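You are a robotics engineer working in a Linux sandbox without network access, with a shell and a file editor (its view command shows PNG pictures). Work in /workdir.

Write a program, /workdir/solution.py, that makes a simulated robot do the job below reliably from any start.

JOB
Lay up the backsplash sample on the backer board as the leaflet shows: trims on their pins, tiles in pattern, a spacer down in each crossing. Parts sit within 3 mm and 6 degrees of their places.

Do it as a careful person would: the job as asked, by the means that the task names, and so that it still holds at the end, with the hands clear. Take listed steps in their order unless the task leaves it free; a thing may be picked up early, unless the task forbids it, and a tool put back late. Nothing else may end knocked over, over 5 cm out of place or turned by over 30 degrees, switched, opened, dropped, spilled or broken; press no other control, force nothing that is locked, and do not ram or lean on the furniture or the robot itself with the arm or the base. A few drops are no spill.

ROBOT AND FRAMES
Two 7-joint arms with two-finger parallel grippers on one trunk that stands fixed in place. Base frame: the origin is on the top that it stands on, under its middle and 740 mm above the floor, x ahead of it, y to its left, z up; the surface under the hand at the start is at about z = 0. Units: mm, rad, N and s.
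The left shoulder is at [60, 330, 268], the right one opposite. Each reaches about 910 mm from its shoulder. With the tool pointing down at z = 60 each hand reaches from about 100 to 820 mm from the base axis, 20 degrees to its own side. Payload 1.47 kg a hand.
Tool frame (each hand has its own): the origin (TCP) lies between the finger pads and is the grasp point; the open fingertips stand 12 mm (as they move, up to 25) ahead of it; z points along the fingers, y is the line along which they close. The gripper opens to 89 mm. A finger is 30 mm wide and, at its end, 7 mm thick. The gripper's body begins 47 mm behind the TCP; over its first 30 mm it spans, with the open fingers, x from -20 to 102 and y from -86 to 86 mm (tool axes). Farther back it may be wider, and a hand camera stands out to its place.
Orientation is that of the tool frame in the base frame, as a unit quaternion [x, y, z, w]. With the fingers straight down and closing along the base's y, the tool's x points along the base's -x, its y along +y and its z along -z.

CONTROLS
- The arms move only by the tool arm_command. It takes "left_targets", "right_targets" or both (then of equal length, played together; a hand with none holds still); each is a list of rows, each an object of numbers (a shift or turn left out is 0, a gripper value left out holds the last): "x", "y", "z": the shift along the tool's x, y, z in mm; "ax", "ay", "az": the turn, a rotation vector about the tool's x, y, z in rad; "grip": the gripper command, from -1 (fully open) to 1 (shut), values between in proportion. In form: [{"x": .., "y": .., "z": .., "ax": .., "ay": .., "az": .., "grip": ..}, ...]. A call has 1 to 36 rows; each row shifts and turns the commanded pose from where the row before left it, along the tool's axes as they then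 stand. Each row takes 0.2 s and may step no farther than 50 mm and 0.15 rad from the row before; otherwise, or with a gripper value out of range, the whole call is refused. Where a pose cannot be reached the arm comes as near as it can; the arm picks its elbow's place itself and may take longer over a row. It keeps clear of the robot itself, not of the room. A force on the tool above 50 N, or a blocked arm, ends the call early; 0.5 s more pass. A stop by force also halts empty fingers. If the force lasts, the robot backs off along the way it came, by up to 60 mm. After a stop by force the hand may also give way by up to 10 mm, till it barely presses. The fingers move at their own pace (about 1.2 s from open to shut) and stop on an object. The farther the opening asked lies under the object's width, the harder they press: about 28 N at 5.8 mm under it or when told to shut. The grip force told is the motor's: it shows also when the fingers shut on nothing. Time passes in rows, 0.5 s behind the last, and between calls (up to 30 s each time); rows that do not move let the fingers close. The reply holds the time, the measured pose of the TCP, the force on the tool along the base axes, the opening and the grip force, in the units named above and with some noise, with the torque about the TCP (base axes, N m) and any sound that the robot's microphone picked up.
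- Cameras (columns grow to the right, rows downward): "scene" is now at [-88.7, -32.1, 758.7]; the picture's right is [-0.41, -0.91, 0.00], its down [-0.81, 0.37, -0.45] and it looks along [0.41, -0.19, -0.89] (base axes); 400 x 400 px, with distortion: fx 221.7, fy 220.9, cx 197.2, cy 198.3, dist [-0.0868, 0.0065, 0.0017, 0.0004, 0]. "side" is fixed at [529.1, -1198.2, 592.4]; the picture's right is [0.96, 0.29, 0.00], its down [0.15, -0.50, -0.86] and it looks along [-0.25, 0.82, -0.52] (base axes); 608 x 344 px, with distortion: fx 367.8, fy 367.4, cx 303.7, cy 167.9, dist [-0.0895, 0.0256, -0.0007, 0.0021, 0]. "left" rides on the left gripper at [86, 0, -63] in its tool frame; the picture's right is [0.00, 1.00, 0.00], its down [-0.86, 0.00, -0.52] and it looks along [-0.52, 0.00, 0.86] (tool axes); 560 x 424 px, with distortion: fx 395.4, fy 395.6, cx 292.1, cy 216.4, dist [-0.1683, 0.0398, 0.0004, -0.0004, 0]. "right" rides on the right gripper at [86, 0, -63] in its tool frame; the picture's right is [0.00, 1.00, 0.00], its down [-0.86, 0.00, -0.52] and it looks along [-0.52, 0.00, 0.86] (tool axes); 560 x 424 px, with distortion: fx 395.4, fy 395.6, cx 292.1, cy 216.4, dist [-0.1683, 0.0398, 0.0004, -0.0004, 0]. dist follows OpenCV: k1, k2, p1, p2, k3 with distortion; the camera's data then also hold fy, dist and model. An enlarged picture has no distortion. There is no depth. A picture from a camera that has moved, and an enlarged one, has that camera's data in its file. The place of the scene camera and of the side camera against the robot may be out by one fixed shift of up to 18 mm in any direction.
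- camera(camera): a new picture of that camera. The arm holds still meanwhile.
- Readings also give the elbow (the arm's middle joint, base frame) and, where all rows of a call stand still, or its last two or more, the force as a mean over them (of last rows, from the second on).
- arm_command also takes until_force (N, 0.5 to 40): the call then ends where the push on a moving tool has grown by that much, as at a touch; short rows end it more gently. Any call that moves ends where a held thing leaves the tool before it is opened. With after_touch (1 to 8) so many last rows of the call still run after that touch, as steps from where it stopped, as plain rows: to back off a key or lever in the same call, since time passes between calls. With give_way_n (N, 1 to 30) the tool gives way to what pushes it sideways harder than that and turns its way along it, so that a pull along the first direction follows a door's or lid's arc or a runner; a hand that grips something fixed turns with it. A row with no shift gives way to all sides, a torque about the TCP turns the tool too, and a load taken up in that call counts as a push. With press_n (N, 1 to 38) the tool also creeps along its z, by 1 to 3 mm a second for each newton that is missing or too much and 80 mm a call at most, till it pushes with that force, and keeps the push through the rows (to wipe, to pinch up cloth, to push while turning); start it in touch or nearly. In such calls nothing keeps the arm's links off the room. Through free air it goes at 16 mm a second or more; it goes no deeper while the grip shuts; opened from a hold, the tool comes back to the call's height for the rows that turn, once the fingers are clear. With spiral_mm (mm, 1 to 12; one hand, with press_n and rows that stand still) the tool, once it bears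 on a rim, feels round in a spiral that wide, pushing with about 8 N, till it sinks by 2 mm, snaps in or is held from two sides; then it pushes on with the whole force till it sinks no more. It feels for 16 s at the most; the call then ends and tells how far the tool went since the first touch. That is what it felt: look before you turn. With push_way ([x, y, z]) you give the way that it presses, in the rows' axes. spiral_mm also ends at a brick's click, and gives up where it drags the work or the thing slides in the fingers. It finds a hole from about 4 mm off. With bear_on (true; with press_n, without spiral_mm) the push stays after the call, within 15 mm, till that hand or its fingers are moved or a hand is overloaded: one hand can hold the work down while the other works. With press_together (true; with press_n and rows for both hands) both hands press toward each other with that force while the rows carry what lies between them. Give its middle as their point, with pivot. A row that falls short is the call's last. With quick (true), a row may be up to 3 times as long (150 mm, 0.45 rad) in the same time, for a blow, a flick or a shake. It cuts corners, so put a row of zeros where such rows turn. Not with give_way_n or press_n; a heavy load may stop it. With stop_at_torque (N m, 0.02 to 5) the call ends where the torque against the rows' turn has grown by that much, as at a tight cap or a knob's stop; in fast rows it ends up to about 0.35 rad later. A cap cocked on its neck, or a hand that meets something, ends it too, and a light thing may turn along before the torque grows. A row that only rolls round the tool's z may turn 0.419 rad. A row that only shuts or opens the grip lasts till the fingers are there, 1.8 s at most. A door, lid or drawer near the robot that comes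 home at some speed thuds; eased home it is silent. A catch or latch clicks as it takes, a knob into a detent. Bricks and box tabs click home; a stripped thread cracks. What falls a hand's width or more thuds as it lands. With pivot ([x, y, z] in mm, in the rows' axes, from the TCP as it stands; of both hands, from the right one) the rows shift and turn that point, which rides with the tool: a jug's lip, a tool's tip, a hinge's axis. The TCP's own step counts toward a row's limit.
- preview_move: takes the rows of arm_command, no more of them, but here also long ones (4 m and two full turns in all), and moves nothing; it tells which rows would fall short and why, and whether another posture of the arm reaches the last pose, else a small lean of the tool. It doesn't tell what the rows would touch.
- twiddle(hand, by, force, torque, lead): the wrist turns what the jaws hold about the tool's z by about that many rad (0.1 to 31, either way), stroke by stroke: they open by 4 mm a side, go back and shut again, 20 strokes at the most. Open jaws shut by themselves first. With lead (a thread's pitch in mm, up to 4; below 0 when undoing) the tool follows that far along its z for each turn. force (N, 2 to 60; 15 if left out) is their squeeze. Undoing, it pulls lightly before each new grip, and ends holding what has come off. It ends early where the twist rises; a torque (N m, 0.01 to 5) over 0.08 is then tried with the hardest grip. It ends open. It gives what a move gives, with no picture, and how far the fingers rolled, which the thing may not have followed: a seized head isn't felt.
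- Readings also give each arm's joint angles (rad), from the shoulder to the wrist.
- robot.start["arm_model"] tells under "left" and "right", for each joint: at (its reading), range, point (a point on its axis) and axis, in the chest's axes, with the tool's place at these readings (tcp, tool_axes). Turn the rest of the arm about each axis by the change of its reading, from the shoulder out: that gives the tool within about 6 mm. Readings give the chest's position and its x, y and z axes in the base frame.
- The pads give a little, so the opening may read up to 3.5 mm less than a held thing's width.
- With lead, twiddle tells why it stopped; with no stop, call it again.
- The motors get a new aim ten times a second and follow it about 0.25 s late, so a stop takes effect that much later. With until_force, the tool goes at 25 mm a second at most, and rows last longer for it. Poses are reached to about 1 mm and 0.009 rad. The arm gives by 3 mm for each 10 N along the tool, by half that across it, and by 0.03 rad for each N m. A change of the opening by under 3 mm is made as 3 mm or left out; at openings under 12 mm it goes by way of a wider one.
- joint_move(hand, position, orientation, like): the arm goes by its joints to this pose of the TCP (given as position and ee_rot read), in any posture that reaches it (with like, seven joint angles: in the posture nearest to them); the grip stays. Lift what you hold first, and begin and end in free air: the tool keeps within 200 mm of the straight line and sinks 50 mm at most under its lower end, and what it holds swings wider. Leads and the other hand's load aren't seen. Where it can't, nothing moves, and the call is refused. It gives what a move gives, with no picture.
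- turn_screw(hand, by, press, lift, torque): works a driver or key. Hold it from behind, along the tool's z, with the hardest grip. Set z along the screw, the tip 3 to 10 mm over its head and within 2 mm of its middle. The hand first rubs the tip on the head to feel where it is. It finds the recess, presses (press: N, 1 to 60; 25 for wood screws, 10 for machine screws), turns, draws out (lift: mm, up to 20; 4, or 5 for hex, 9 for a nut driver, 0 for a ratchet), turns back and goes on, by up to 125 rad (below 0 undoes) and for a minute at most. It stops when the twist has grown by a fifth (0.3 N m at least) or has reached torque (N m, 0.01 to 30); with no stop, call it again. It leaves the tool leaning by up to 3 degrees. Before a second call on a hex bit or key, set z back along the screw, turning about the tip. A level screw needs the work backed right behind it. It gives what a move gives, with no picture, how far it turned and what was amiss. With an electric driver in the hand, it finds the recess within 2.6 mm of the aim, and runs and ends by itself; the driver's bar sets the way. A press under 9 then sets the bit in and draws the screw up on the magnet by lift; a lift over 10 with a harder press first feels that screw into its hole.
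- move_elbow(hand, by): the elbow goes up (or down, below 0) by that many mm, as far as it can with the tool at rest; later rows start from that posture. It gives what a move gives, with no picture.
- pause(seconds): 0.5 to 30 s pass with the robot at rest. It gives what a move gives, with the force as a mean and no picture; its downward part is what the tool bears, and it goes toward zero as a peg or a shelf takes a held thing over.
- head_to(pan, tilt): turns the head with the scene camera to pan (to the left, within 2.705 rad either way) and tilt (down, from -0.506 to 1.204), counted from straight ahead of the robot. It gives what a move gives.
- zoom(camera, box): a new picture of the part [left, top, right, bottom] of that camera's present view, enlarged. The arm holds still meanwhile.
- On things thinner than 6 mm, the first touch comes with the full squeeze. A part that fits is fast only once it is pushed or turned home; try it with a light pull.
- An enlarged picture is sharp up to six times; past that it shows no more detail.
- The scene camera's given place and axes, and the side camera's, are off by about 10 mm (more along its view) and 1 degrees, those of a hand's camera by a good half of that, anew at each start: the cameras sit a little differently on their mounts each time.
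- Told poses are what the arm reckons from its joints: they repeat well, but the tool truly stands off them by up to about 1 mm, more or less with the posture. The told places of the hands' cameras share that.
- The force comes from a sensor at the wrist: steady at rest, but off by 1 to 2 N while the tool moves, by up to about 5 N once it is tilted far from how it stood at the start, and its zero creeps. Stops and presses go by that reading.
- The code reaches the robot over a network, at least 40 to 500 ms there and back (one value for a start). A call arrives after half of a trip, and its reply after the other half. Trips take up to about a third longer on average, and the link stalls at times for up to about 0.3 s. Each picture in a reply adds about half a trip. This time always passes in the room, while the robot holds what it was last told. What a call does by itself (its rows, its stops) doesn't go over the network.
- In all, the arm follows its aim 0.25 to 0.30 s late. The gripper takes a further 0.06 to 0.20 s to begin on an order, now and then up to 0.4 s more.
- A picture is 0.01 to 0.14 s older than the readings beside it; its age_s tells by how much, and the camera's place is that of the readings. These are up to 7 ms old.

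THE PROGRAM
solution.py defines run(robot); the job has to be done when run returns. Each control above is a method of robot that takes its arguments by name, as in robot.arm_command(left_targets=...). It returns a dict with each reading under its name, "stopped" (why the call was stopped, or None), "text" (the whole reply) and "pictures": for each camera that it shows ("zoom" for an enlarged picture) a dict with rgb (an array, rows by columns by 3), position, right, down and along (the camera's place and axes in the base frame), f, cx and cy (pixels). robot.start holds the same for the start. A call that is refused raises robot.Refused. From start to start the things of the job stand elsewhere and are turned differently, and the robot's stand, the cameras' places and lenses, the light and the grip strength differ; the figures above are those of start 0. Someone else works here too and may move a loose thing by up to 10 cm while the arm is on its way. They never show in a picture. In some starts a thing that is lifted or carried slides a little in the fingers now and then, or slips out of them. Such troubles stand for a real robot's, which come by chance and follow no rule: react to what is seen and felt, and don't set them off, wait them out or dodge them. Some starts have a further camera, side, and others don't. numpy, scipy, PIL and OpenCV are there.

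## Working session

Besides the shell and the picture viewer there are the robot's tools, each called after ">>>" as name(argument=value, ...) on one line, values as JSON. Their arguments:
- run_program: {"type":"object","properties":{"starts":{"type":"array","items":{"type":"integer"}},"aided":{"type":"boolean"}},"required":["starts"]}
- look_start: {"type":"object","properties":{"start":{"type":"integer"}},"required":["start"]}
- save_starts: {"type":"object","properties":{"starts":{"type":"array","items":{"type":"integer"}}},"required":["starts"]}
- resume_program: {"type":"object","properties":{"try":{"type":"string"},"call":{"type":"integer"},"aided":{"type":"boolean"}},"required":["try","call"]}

Start 0 reads:
t: 0.0
left_position: [388.6, 48.7, 313.7]
left_ee_rot: [0.0, 1.0, -0.001, 0.001]
left_ft_force: [0.0, 0.0, 0.0]
left_wrist_torque: [0.0, 0.0, 0.0]
left_width: 88.9
left_grasp_force: 0.1
left_joint angles: [0.606, -0.162, 0.093, 1.97, 0.017, 1.33, -2.449]
left_elbow: [61.0, 323.9, 565.9]
right_position: [157.6, -718.4, 317.2]
right_ee_rot: [0.0, 1.0, 0.0, 0.0]
right_ft_force: [0.0, 0.0, 0.0]
right_wrist_torque: [0.0, 0.0, 0.0]
right_width: 88.9
right_grasp_force: 0.0
right_joint angles: [-1.309, -0.267, -0.014, 2.061, -0.003, 1.347, 1.82]
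right_elbow: [52.0, -304.1, 565.1]
chest position: [-0.1, 0.1, 267.9]
chest axes: [[1.0, 0.0, 0.0], [0.0, 1.0, 0.0], [0.0, 0.0, 1.0]]
head pan, tilt: [-0.422, 1.1]
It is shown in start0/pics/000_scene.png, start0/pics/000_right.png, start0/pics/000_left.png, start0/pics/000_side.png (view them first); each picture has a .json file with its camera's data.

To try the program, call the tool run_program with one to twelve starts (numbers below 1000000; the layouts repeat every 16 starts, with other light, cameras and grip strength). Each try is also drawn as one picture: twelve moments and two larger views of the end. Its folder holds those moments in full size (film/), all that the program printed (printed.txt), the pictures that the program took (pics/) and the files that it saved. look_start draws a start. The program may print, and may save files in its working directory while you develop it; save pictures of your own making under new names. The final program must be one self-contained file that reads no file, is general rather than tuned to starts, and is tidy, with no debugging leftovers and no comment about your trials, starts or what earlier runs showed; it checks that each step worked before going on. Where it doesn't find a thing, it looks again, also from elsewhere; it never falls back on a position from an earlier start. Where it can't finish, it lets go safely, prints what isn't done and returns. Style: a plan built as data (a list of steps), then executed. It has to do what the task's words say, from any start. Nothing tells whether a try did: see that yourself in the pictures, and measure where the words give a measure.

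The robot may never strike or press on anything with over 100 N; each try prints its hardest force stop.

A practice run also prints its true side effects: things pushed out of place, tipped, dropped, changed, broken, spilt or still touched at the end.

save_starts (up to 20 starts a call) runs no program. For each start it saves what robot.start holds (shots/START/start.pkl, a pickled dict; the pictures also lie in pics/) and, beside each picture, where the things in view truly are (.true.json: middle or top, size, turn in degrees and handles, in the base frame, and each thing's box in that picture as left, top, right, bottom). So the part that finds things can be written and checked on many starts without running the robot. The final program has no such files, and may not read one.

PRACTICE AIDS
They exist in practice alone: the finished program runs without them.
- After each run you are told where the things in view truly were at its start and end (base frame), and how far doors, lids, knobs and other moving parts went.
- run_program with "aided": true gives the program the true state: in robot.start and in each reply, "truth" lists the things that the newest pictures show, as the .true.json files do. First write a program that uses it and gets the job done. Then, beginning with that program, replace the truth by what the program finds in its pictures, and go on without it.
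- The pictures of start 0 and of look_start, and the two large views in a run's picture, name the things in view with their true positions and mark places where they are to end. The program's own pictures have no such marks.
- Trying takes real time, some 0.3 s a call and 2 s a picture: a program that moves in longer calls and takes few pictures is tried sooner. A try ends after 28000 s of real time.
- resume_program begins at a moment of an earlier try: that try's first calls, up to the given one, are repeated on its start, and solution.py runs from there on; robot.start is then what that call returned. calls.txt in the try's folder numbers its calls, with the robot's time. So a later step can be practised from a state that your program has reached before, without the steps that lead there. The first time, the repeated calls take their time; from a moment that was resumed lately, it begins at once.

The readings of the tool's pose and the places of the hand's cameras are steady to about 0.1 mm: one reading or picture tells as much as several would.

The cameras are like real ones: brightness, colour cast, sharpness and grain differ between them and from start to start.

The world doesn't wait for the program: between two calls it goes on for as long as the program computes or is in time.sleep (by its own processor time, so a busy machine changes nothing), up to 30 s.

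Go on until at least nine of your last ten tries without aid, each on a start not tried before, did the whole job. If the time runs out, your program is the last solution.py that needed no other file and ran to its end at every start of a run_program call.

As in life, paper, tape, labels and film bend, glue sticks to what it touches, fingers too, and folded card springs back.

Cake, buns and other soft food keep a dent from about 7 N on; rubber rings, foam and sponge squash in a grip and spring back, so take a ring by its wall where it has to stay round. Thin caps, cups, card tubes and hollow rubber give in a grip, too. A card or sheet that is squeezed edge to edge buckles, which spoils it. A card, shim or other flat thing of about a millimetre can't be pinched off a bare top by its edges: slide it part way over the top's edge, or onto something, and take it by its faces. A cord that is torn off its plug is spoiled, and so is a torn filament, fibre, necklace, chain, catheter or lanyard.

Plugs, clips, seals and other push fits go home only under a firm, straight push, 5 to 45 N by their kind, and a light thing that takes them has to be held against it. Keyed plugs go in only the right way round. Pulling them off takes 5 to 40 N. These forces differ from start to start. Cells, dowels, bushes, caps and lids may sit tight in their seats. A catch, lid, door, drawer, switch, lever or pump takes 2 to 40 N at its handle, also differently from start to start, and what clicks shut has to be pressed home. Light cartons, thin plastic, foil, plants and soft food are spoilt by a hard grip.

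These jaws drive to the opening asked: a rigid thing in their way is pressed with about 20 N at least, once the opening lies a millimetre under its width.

```bash
cd /workdir && ls -laR . | head -50 && cat start0/pics/*.json | head -100; nproc; python3 -V; python3 -c "import cv2, scipy, numpy; print(cv2.__version__, scipy.__version__, numpy.__version__)"
```

```text
.:
total 16
drwxr-xr-x  4 agent agent 4096 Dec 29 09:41 .
drwxr-xr-x 22 root  root  4096 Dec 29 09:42 ..
drwxr-xr-x  2 agent agent 4096 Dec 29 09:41 pics
drwxr-xr-x  3 agent agent 4096 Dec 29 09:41 start0

./pics:
total 8
drwxr-xr-x 2 agent agent 4096 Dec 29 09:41 .
drwxr-xr-x 4 agent agent 4096 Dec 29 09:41 ..

./start0:
total 12
drwxr-xr-x 3 agent agent 4096 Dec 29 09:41 .
drwxr-xr-x 4 agent agent 4096 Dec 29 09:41 ..
drwxr-xr-x 2 agent agent 4096 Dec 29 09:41 pics

./start0/pics:
total 1124
drwxr-xr-x 2 agent agent   4096 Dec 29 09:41 .
drwxr-xr-x 3 agent agent   4096 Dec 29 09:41 ..
-rw-r--r-- 1 agent agent    267 Jan  1  1970 000_left.json
-rw-r--r-- 1 agent agent 281934 Jan  1  1970 000_left.png
-rw-r--r-- 1 agent agent    273 Jan  1  1970 000_right.json
-rw-r--r-- 1 agent agent 281698 Jan  1  1970 000_right.png
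-rw-r--r-- 1 agent agent    273 Jan  1  1970 000_scene.json
-rw-r--r-- 1 agent agent 229122 Jan  1  1970 000_scene.png
-rw-r--r-- 1 agent agent    274 Jan  1  1970 000_side.json
-rw-r--r-- 1 agent agent 327726 Jan  1  1970 000_side.png
{"position": [301.5, 50.3, 377.0], "right": [-0.0, 1.0, -0.0031], "down": [0.855, 0.0016, 0.5187], "along": [0.5187, -0.0027, -0.855], "f": 395.4, "cx": 292.1, "cy": 216.4, "fy": 395.6, "dist": [-0.1683, 0.0398, 0.0004, -0.0004, 0], "model": "radial", "age_s": 0.041}{"position": [71.2, -718.0, 381.2], "right": [-0.0001, 1.0, -0.0003], "down": [0.8554, 0.0002, 0.5179], "along": [0.5179, -0.0002, -0.8554], "f": 395.4, "cx": 292.1, "cy": 216.4, "fy": 395.6, "dist": [-0.1683, 0.0398, 0.0004, -0.0004, 0], "model": "radial", "age_s": 0.032}{"position": [-88.7, -32.1, 758.7], "right": [-0.4106, -0.9118, 0.0], "down": [-0.8123, 0.3658, -0.4543], "along": [0.4143, -0.1865, -0.8908], "f": 221.7, "cx": 197.2, "cy": 198.3, "fy": 220.9, "dist": [-0.0868, 0.0065, 0.0017, 0.0004, 0], "model": "radial", "age_s": 0.04}{"position": [529.1, -1198.2, 592.4], "right": [0.9577, 0.2879, 0.0], "down": [0.1491, -0.4961, -0.8554], "along": [-0.2462, 0.8191, -0.518], "f": 367.8, "cx": 303.7, "cy": 167.9, "fy": 367.4, "dist": [-0.0895, 0.0256, -0.0007, 0.0021, 0], "model": "radial", "age_s": 0.097}2
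Python 3.13.15
4.12.0 1.16.1 2.3.5
```

View /workdir/start0/pics/000_scene.png

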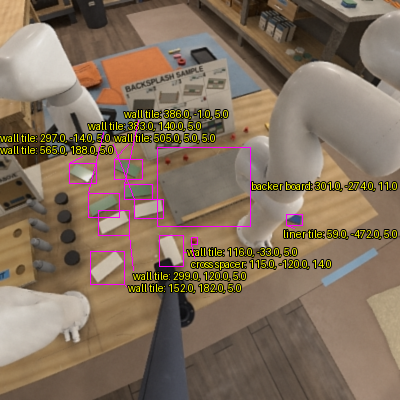

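View /workdir/start0/pics/000_right.png

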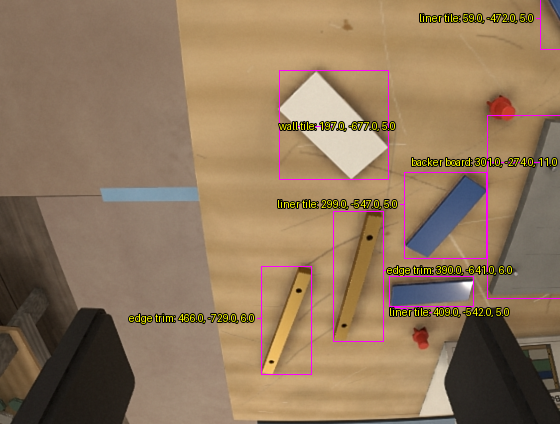

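View /workdir/start0/pics/000_left.png

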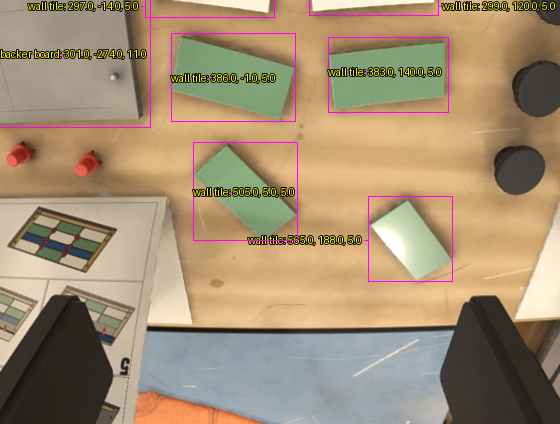

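View /workdir/start0/pics/000_side.png

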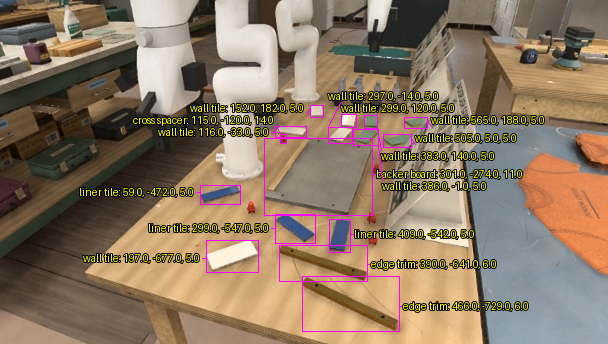

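>>> save_starts(starts=[0,1,2,3,4,5,6,7,8,9,10,11,12,13,14,15])

```text
shots/0: start.pkl, pics/000_scene.true.json, pics/000_right.true.json, pics/000_left.true.json, pics/000_side.true.json
shots/1: start.pkl, pics/000_scene.true.json, pics/000_right.true.json, pics/000_left.true.json, pics/000_side.true.json
shots/2: start.pkl, pics/000_scene.true.json, pics/000_right.true.json, pics/000_left.true.json, pics/000_side.true.json
shots/3: start.pkl, pics/000_scene.true.json, pics/000_right.true.json, pics/000_left.true.json, pics/000_side.true.json
shots/4: start.pkl, pics/000_scene.true.json, pics/000_right.true.json, pics/000_left.true.json, pics/000_side.true.json
shots/5: start.pkl, pics/000_scene.true.json, pics/000_right.true.json, pics/000_left.true.json, pics/000_side.true.json
shots/6: start.pkl, pics/000_scene.true.json, pics/000_right.true.json, pics/000_left.true.json, pics/000_side.true.json
shots/7: start.pkl, pics/000_scene.true.json, pics/000_right.true.json, pics/000_left.true.json, pics/000_side.true.json
shots/8: start.pkl, pics/000_scene.true.json, pics/000_right.true.json, pics/000_left.true.json, pics/000_side.true.json
shots/9: start.pkl, pics/000_scene.true.json, pics/000_right.true.json, pics/000_left.true.json, pics/000_side.true.json
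shots/10: start.pkl, pics/000_scene.true.json, pics/000_right.true.json, pics/000_left.true.json, pics/000_side.true.json
shots/11: start.pkl, pics/000_scene.true.json, pics/000_right.true.json, pics/000_left.true.json, pics/000_side.true.json
shots/12: start.pkl, pics/000_scene.true.json, pics/000_right.true.json, pics/000_left.true.json, pics/000_side.true.json
shots/13: start.pkl, pics/000_scene.true.json, pics/000_right.true.json, pics/000_left.true.json, pics/000_side.true.json
shots/14: start.pkl, pics/000_scene.true.json, pics/000_right.true.json, pics/000_left.true.json, pics/000_side.true.json
shots/15: start.pkl, pics/000_scene.true.json, pics/000_right.true.json, pics/000_left.true.json, pics/000_side.true.json
```

```bash
cd /workdir && ls -R shots/0; for c in scene right left side; do echo $c; cat shots/0/pics/000_$c.true.json; echo; done; python3 -c "
import pickle
d=pickle.load(open('shots/0/start.pkl','rb'))
for k,v in d.items():
    if k=='pictures':
        for c,p in v.items(): print(c,{kk:(vv if kk!='rgb' else vv.shape) for kk,vv in p.items()})
    else: print(k,repr(v))
"
```

```text
shots/0:
pics
start.pkl

shots/0/pics:
000_left.json
000_left.png
000_left.true.json
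000_right.json
000_right.png
000_right.true.json
000_scene.json
000_scene.png
000_scene.true.json
000_side.json
000_side.png
000_side.true.json
scene
{"time_s": 0.0, "things": [{"name": "backer board", "centre": [301.0, -274.0, 11.0], "size": [370.0, 230.0, 22.0], "yaw": -91.0, "tilt": 0, "foot_top_z": [0.0, 22.0], "box": [157, 147, 250, 226]}, {"name": "edge trim", "centre": [466.0, -729.0, 6.0], "size": [16.0, 196.0, 12.0], "yaw": 75.0, "tilt": 0, "foot_top_z": [0.0, 12.0]}, {"name": "edge trim", "centre": [390.0, -641.0, 6.0], "size": [16.0, 196.0, 12.0], "yaw": -98.0, "tilt": 0, "foot_top_z": [0.0, 12.0]}, {"name": "wall tile", "centre": [197.0, -677.0, 5.0], "size": [104.0, 50.0, 9.0], "yaw": 45.0, "tilt": 0, "foot_top_z": [0.0, 9.0]}, {"name": "wall tile", "centre": [565.0, 188.0, 5.0], "size": [104.0, 50.0, 9.0], "yaw": 39.0, "tilt": 0, "foot_top_z": [0.0, 9.0], "box": [69, 163, 96, 183]}, {"name": "wall tile", "centre": [299.0, 120.0, 5.0], "size": [104.0, 50.0, 9.0], "yaw": -84.0, "tilt": 0, "foot_top_z": [0.0, 9.0], "box": [98, 210, 129, 235]}, {"name": "wall tile", "centre": [505.0, 5.0, 5.0], "size": [104.0, 50.0, 9.0], "yaw": -139.0, "tilt": 0, "foot_top_z": [0.0, 9.0], "box": [114, 159, 142, 179]}, {"name": "wall tile", "centre": [297.0, -14.0, 5.0], "size": [104.0, 50.0, 9.0], "yaw": -99.0, "tilt": 0, "foot_top_z": [0.0, 9.0], "box": [134, 199, 163, 218]}, {"name": "wall tile", "centre": [383.0, 140.0, 5.0], "size": [104.0, 50.0, 9.0], "yaw": -82.0, "tilt": 0, "foot_top_z": [0.0, 9.0], "box": [88, 193, 119, 217]}, {"name": "liner tile", "centre": [409.0, -542.0, 5.0], "size": [104.0, 34.0, 9.0], "yaw": -86.0, "tilt": 0, "foot_top_z": [0.0, 9.0]}, {"name": "liner tile", "centre": [59.0, -472.0, 5.0], "size": [104.0, 34.0, 9.0], "yaw": 44.0, "tilt": 0, "foot_top_z":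 [0.0, 9.0], "box": [286, 214, 302, 225]}, {"name": "liner tile", "centre": [299.0, -547.0, 5.0], "size": [104.0, 34.0, 9.0], "yaw": 150.0, "tilt": 0, "foot_top_z": [0.0, 9.0]}, {"name": "wall tile", "centre": [152.0, 182.0, 5.0], "size": [104.0, 50.0, 9.0], "yaw": 108.0, "tilt": 0, "foot_top_z": [0.0, 9.0], "box": [90, 251, 124, 284]}, {"name": "wall tile", "centre": [386.0, -1.0, 5.0], "size": [104.0, 50.0, 9.0], "yaw": -106.0, "tilt": 0, "foot_top_z": [0.0, 9.0], "box": [124, 184, 152, 199]}, {"name": "wall tile", "centre": [116.0, -33.0, 5.0], "size": [104.0, 50.0, 9.0], "yaw": 180.0, "tilt": 0, "foot_top_z": [0.0, 9.0], "box": [159, 235, 183, 266]}, {"name": "cross spacer", "centre": [115.0, -120.0, 14.0], "size": [22.0, 22.0, 28.0], "yaw": 1.0, "tilt": 0, "foot_top_z": [0.0, 28.0], "box": [191, 237, 197, 244]}]}
right
{"time_s": 0.0, "things": [{"name": "backer board", "centre": [301.0, -274.0, 11.0], "size": [370.0, 230.0, 22.0], "yaw": -91.0, "tilt": 0, "foot_top_z": [0.0, 22.0], "box": [487, 115, 597, 298]}, {"name": "edge trim", "centre": [466.0, -729.0, 6.0], "size": [16.0, 196.0, 12.0], "yaw": 75.0, "tilt": 0, "foot_top_z": [0.0, 12.0], "box": [261, 266, 311, 374]}, {"name": "edge trim", "centre": [390.0, -641.0, 6.0], "size": [16.0, 196.0, 12.0], "yaw": -98.0, "tilt": 0, "foot_top_z": [0.0, 12.0], "box": [333, 211, 383, 341]}, {"name": "wall tile", "centre": [197.0, -677.0, 5.0], "size": [104.0, 50.0, 9.0], "yaw": 45.0, "tilt": 0, "foot_top_z": [0.0, 9.0], "box": [279, 70, 388, 179]}, {"name": "wall tile", "centre": [565.0, 188.0, 5.0], "size": [104.0, 50.0, 9.0], "yaw": 39.0, "tilt": 0, "foot_top_z": [0.0, 9.0]}, {"name": "wall tile", "centre": [299.0, 120.0, 5.0], "size": [104.0, 50.0, 9.0], "yaw": -84.0, "tilt": 0, "foot_top_z": [0.0, 9.0]}, {"name": "wall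 tile", "centre": [505.0, 5.0, 5.0], "size": [104.0, 50.0, 9.0], "yaw": -139.0, "tilt": 0, "foot_top_z": [0.0, 9.0]}, {"name": "wall tile", "centre": [297.0, -14.0, 5.0], "size": [104.0, 50.0, 9.0], "yaw": -99.0, "tilt": 0, "foot_top_z": [0.0, 9.0]}, {"name": "wall tile", "centre": [383.0, 140.0, 5.0], "size": [104.0, 50.0, 9.0], "yaw": -82.0, "tilt": 0, "foot_top_z": [0.0, 9.0]}, {"name": "liner tile", "centre": [409.0, -542.0, 5.0], "size": [104.0, 34.0, 9.0], "yaw": -86.0, "tilt": 0, "foot_top_z": [0.0, 9.0], "box": [389, 276, 473, 306]}, {"name": "liner tile", "centre": [59.0, -472.0, 5.0], "size": [104.0, 34.0, 9.0], "yaw": 44.0, "tilt": 0, "foot_top_z": [0.0, 9.0], "box": [540, -9, 590, 49]}, {"name": "liner tile", "centre": [299.0, -547.0, 5.0], "size": [104.0, 34.0, 9.0], "yaw": 150.0, "tilt": 0, "foot_top_z": [0.0, 9.0], "box": [404, 172, 486, 258]}, {"name": "wall tile", "centre": [152.0, 182.0, 5.0], "size": [104.0, 50.0, 9.0], "yaw": 108.0, "tilt": 0, "foot_top_z": [0.0, 9.0]}, {"name": "wall tile", "centre": [386.0, -1.0, 5.0], "size": [104.0, 50.0, 9.0], "yaw": -106.0, "tilt": 0, "foot_top_z": [0.0, 9.0]}, {"name": "wall tile", "centre": [116.0, -33.0, 5.0], "size": [104.0, 50.0, 9.0], "yaw": 180.0, "tilt": 0, "foot_top_z": [0.0, 9.0]}, {"name": "cross spacer", "centre": [115.0, -120.0, 14.0], "size": [22.0, 22.0, 28.0], "yaw": 1.0, "tilt": 0, "foot_top_z": [0.0, 28.0]}]}
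left
{"time_s": 0.0, "things": [{"name": "backer board", "centre": [301.0, -274.0, 11.0], "size": [370.0, 230.0, 22.0], "yaw": -91.0, "tilt": 0, "foot_top_z": [0.0, 22.0], "box": [-13, -19, 150, 127]}, {"name": "edge trim", "centre": [466.0, -729.0, 6.0], "size": [16.0, 196.0, 12.0], "yaw": 75.0, "tilt": 0, "foot_top_z": [0.0, 12.0]}, {"name": "edge trim", "centre": [390.0, -641.0, 6.0], "size": [16.0, 196.0, 12.0], "yaw": -98.0, "tilt": 0, "foot_top_z": [0.0, 12.0]}, {"name": "wall tile", "centre": [197.0, -677.0, 5.0], "size": [104.0, 50.0, 9.0], "yaw": 45.0, "tilt": 0, "foot_top_z": [0.0, 9.0]}, {"name": "wall tile", "centre": [565.0, 188.0, 5.0], "size": [104.0, 50.0, 9.0], "yaw": 39.0, "tilt": 0, "foot_top_z": [0.0, 9.0], "box": [368, 196, 452, 281]}, {"name": "wall tile", "centre": [299.0, 120.0, 5.0], "size": [104.0, 50.0, 9.0], "yaw": -84.0, "tilt": 0, "foot_top_z": [0.0, 9.0], "box": [309, -24, 438, 15]}, {"name": "wall tile", "centre": [505.0, 5.0, 5.0], "size": [104.0, 50.0, 9.0], "yaw": -139.0, "tilt": 0, "foot_top_z": [0.0, 9.0], "box": [193, 142, 297, 240]}, {"name": "wall tile", "centre": [297.0, -14.0, 5.0], "size": [104.0, 50.0, 9.0], "yaw": -99.0, "tilt": 0, "foot_top_z": [0.0, 9.0], "box": [145, -24, 274, 17]}, {"name": "wall tile", "centre": [383.0, 140.0, 5.0], "size": [104.0, 50.0, 9.0], "yaw": -82.0, "tilt": 0, "foot_top_z": [0.0, 9.0], "box": [328, 37, 448, 112]}, {"name": "liner tile", "centre": [409.0, -542.0, 5.0], "size": [104.0, 34.0, 9.0], "yaw": -86.0, "tilt": 0, "foot_top_z": [0.0, 9.0]}, {"name": "liner tile", "centre": [59.0, -472.0, 5.0], "size": [104.0, 34.0, 9.0], "yaw": 44.0, "tilt": 0, "foot_top_z": [0.0, 9.0]}, {"name": "liner tile", "centre": [299.0, -547.0, 5.0], "size": [104.0, 34.0, 9.0], "yaw": 150.0, "tilt": 0, "foot_top_z":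 [0.0, 9.0]}, {"name": "wall tile", "centre": [152.0, 182.0, 5.0], "size": [104.0, 50.0, 9.0], "yaw": 108.0, "tilt": 0, "foot_top_z": [0.0, 9.0]}, {"name": "wall tile", "centre": [386.0, -1.0, 5.0], "size": [104.0, 50.0, 9.0], "yaw": -106.0, "tilt": 0, "foot_top_z": [0.0, 9.0], "box": [171, 33, 295, 121]}, {"name": "wall tile", "centre": [116.0, -33.0, 5.0], "size": [104.0, 50.0, 9.0], "yaw": 180.0, "tilt": 0, "foot_top_z": [0.0, 9.0]}, {"name": "cross spacer", "centre": [115.0, -120.0, 14.0], "size": [22.0, 22.0, 28.0], "yaw": 1.0, "tilt": 0, "foot_top_z": [0.0, 28.0]}]}
side
{"time_s": 0.0, "things": [{"name": "backer board", "centre": [301.0, -274.0, 11.0], "size": [370.0, 230.0, 22.0], "yaw": -91.0, "tilt": 0, "foot_top_z": [0.0, 22.0], "box": [264, 138, 372, 215]}, {"name": "edge trim", "centre": [466.0, -729.0, 6.0], "size": [16.0, 196.0, 12.0], "yaw": 75.0, "tilt": 0, "foot_top_z": [0.0, 12.0], "box": [302, 276, 399, 331]}, {"name": "edge trim", "centre": [390.0, -641.0, 6.0], "size": [16.0, 196.0, 12.0], "yaw": -98.0, "tilt": 0, "foot_top_z": [0.0, 12.0], "box": [279, 245, 367, 281]}, {"name": "wall tile", "centre": [197.0, -677.0, 5.0], "size": [104.0, 50.0, 9.0], "yaw": 45.0, "tilt": 0, "foot_top_z": [0.0, 9.0], "box": [206, 240, 258, 272]}, {"name": "wall tile", "centre": [565.0, 188.0, 5.0], "size": [104.0, 50.0, 9.0], "yaw": 39.0, "tilt": 0, "foot_top_z": [0.0, 9.0], "box": [404, 117, 427, 128]}, {"name": "wall tile", "centre": [299.0, 120.0, 5.0], "size": [104.0, 50.0, 9.0], "yaw": -84.0, "tilt": 0, "foot_top_z": [0.0, 9.0], "box": [341, 114, 356, 127]}, {"name": "wall tile", "centre": [505.0, 5.0, 5.0], "size": [104.0, 50.0, 9.0], "yaw": -139.0, "tilt": 0, "foot_top_z": [0.0, 9.0], "box": [383, 134, 411, 147]}, {"name": "wall tile", "centre": [297.0, -14.0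, 5.0], "size": [104.0, 50.0, 9.0], "yaw": -99.0, "tilt": 0, "foot_top_z": [0.0, 9.0], "box": [328, 127, 352, 143]}, {"name": "wall tile", "centre": [383.0, 140.0, 5.0], "size": [104.0, 50.0, 9.0], "yaw": -82.0, "tilt": 0, "foot_top_z": [0.0, 9.0], "box": [364, 115, 377, 128]}, {"name": "liner tile", "centre": [409.0, -542.0, 5.0], "size": [104.0, 34.0, 9.0], "yaw": -86.0, "tilt": 0, "foot_top_z": [0.0, 9.0], "box": [329, 219, 350, 252]}, {"name": "liner tile", "centre": [59.0, -472.0, 5.0], "size": [104.0, 34.0, 9.0], "yaw": 44.0, "tilt": 0, "foot_top_z": [0.0, 9.0], "box": [200, 185, 240, 204]}, {"name": "liner tile", "centre": [299.0, -547.0, 5.0], "size": [104.0, 34.0, 9.0], "yaw": 150.0, "tilt": 0, "foot_top_z": [0.0, 9.0], "box": [275, 214, 315, 243]}, {"name": "wall tile", "centre": [152.0, 182.0, 5.0], "size": [104.0, 50.0, 9.0], "yaw": 108.0, "tilt": 0, "foot_top_z": [0.0, 9.0], "box": [310, 105, 323, 117]}, {"name": "wall tile", "centre": [386.0, -1.0, 5.0], "size": [104.0, 50.0, 9.0], "yaw": -106.0, "tilt": 0, "foot_top_z": [0.0, 9.0], "box": [353, 129, 378, 145]}, {"name": "wall tile", "centre": [116.0, -33.0, 5.0], "size": [104.0, 50.0, 9.0], "yaw": 180.0, "tilt": 0, "foot_top_z": [0.0, 9.0], "box": [275, 126, 306, 137]}, {"name": "cross spacer", "centre": [115.0, -120.0, 14.0], "size": [22.0, 22.0, 28.0], "yaw": 1.0, "tilt": 0, "foot_top_z": [0.0, 28.0], "box": [280, 134, 286, 143]}]}
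stopped None
text 't: 0.0\nleft_position: [388.6, 48.7, 313.7]\nleft_ee_rot: [0.0, 1.0, -0.001, 0.001]\nleft_ft_force: [0.0, 0.0, 0.0]\nleft_wrist_torque: [0.0, 0.0, 0.0]\nleft_width: 88.9\nleft_grasp_force: 0.1\nleft_joint angles: [0.606, -0.162, 0.093, 1.97, 0.017, 1.33, -2.449]\nleft_elbow: [61.0, 323.9, 565.9]\nright_position: [157.6, -718.4, 317.2]\nright_ee_rot: [0.0, 1.0, 0.0, 0.0]\nright_ft_force: [0.0, 0.0, 0.0]\nright_wrist_torque: [0.0, 0.0, 0.0]\nright_width: 88.9\nright_grasp_force: 0.0\nright_joint angles: [-1.309, -0.267, -0.014, 2.061, -0.003, 1.347, 1.82]\nright_elbow: [52.0, -304.1, 565.1]\nchest position: [-0.1, 0.1, 267.9]\nchest axes: [[1.0, 0.0, 0.0], [0.0, 1.0, 0.0], [0.0, 0.0, 1.0]]\nhead pan, tilt: [-0.422, 1.1]'
t 0.0
left_position [388.6, 48.7, 313.7]
left_ee_rot [0.0, 1.0, -0.001, 0.001]
left_ft_force [0.0, 0.0, 0.0]
left_wrist_torque [0.0, 0.0, 0.0]
left_width 88.9
left_grasp_force 0.1
left_joint angles [0.606, -0.162, 0.093, 1.97, 0.017, 1.33, -2.449]
left_elbow [61.0, 323.9, 565.9]
right_position [157.6, -718.4, 317.2]
right_ee_rot [0.0, 1.0, 0.0, 0.0]
right_ft_force [0.0, 0.0, 0.0]
right_wrist_torque [0.0, 0.0, 0.0]
right_width 88.9
right_grasp_force 0.0
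right_joint angles [-1.309, -0.267, -0.014, 2.061, -0.003, 1.347, 1.82]
right_elbow [52.0, -304.1, 565.1]
chest position [-0.1, 0.1, 267.9]
chest axes [[1.0, 0.0, 0.0], [0.0, 1.0, 0.0], [0.0, 0.0, 1.0]]
head pan, tilt [-0.422, 1.1]
scene {'position': array([-88.7, -32.1, 758.7]), 'right': array([-0.4106, -0.9118,  0.    ]), 'down': array([-0.8123,  0.3658, -0.4543]), 'along': array([ 0.4143, -0.1865, -0.8908]), 'f': 221.7, 'cx': 197.2, 'cy': 198.3, 'fy': 220.9, 'dist': array([-0.0868,  0.0065,  0.0017,  0.0004,  0.    ]), 'model': 'radial', 'age_s': 0.04, 'rgb': (400, 400, 3)}
right {'position': array([  71.2, -718. ,  381.2]), 'right': array([-1.e-04,  1.e+00, -3.e-04]), 'down': array([8.554e-01, 2.000e-04, 5.179e-01]), 'along': array([ 5.179e-01, -2.000e-04, -8.554e-01]), 'f': 395.4, 'cx': 292.1, 'cy': 216.4, 'fy': 395.6, 'dist': array([-0.1683,  0.0398,  0.0004, -0.0004,  0.    ]), 'model': 'radial', 'age_s': 0.032, 'rgb': (424, 560, 3)}
left {'position': array([301.5,  50.3, 377. ]), 'right': array([-0.    ,  1.    , -0.0031]), 'down': array([0.855 , 0.0016, 0.5187]), 'along': array([ 0.5187, -0.0027, -0.855 ]), 'f': 395.4, 'cx': 292.1, 'cy': 216.4, 'fy': 395.6, 'dist': array([-0.1683,  0.0398,  0.0004, -0.0004,  0.    ]), 'model': 'radial', 'age_s': 0.041, 'rgb': (424, 560, 3)}
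side {'position': array([  529.1, -1198.2,   592.4]), 'right': array([0.9577, 0.2879, 0.    ]), 'down': array([ 0.1491, -0.4961, -0.8554]), 'along': array([-0.2462,  0.8191, -0.518 ]), 'f': 367.8, 'cx': 303.7, 'cy': 167.9, 'fy': 367.4, 'dist': array([-0.0895,  0.0256, -0.0007,  0.0021,  0.    ]), 'model': 'radial', 'age_s': 0.097, 'rgb': (344, 608, 3)}
arm_model {'left': {'at': [0.60598, -0.16249, 0.09285, 1.97048, 0.01676, 1.33046, -2.44852], 'range': [[-3.05433, 3.05433], [-2.02458, 2.05949], [-3.05433, 3.05433], [-0.05236, 3.15905], [-3.05433, 3.05433], [-1.65806, 3.10669], [-3.05433, 3.05433]], 'point': [[60.0, 330.0, 0.0], [60.0, 330.0, 0.0], [21.0, 357.0, 289.2], [60.7, 323.6, 297.6], [329.8, 98.1, 292.2], [329.8, 98.1, 292.2], [388.4, 49.3, 195.4]], 'axis': [[0.0, 0.0, -1.0], [0.5696, 0.8219, 0.0], [0.133, -0.0921, -0.9868], [0.6423, 0.7663, 0.015], [-0.7471, 0.6216, 0.2356], [0.6393, 0.7689, -0.0013], [-0.0011, 0.0026, 1.0]], 'slides': [False, False, False, False, False, False, False], 'tcp': [388.5, 48.9, 45.6], 'tool_axes': [[-1.0, 0.0005, -0.0011], [0.0005, 1.0, -0.0026], [0.0011, -0.0026, -1.0]]}, 'right': {'at': [-1.30917, -0.26704, -0.01344, 2.06193, -0.00367, 1.3467, 1.82055], 'range': [[-3.05433, 3.05433], [-2.02458, 2.05949], [-3.05433, 3.05433], [-0.05236, 3.15905], [-3.05433, 3.05433], [-1.65806, 3.10669], [-3.05433, 3.05433]], 'point': [[60.0, -330.0, 0.0], [60.0, -330.0, 0.0], [40.0, -255.3, 282.7], [52.4, -304.4, 296.5], [138.9, -644.8, 296.0], [138.9, -644.8, 296.0], [157.6, -718.4, 199.0]], 'axis': [[0.0, 0.0, 1.0], [0.966, 0.2587, 0.0], [-0.0683, 0.2549, 0.9646], [0.9692, 0.2462, 0.0035], [0.2408, -0.9448, -0.2222], [0.969, 0.247, 0.0], [0.0, 0.0, -1.0]], 'slides': [False, False, False, False, False, False, False], 'tcp': [157.6, -718.4, 49.2], 'tool_axes':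 [[-1.0, 0.0002, 0.0], [0.0002, 1.0, 0.0], [0.0, 0.0, -1.0]]}}
```

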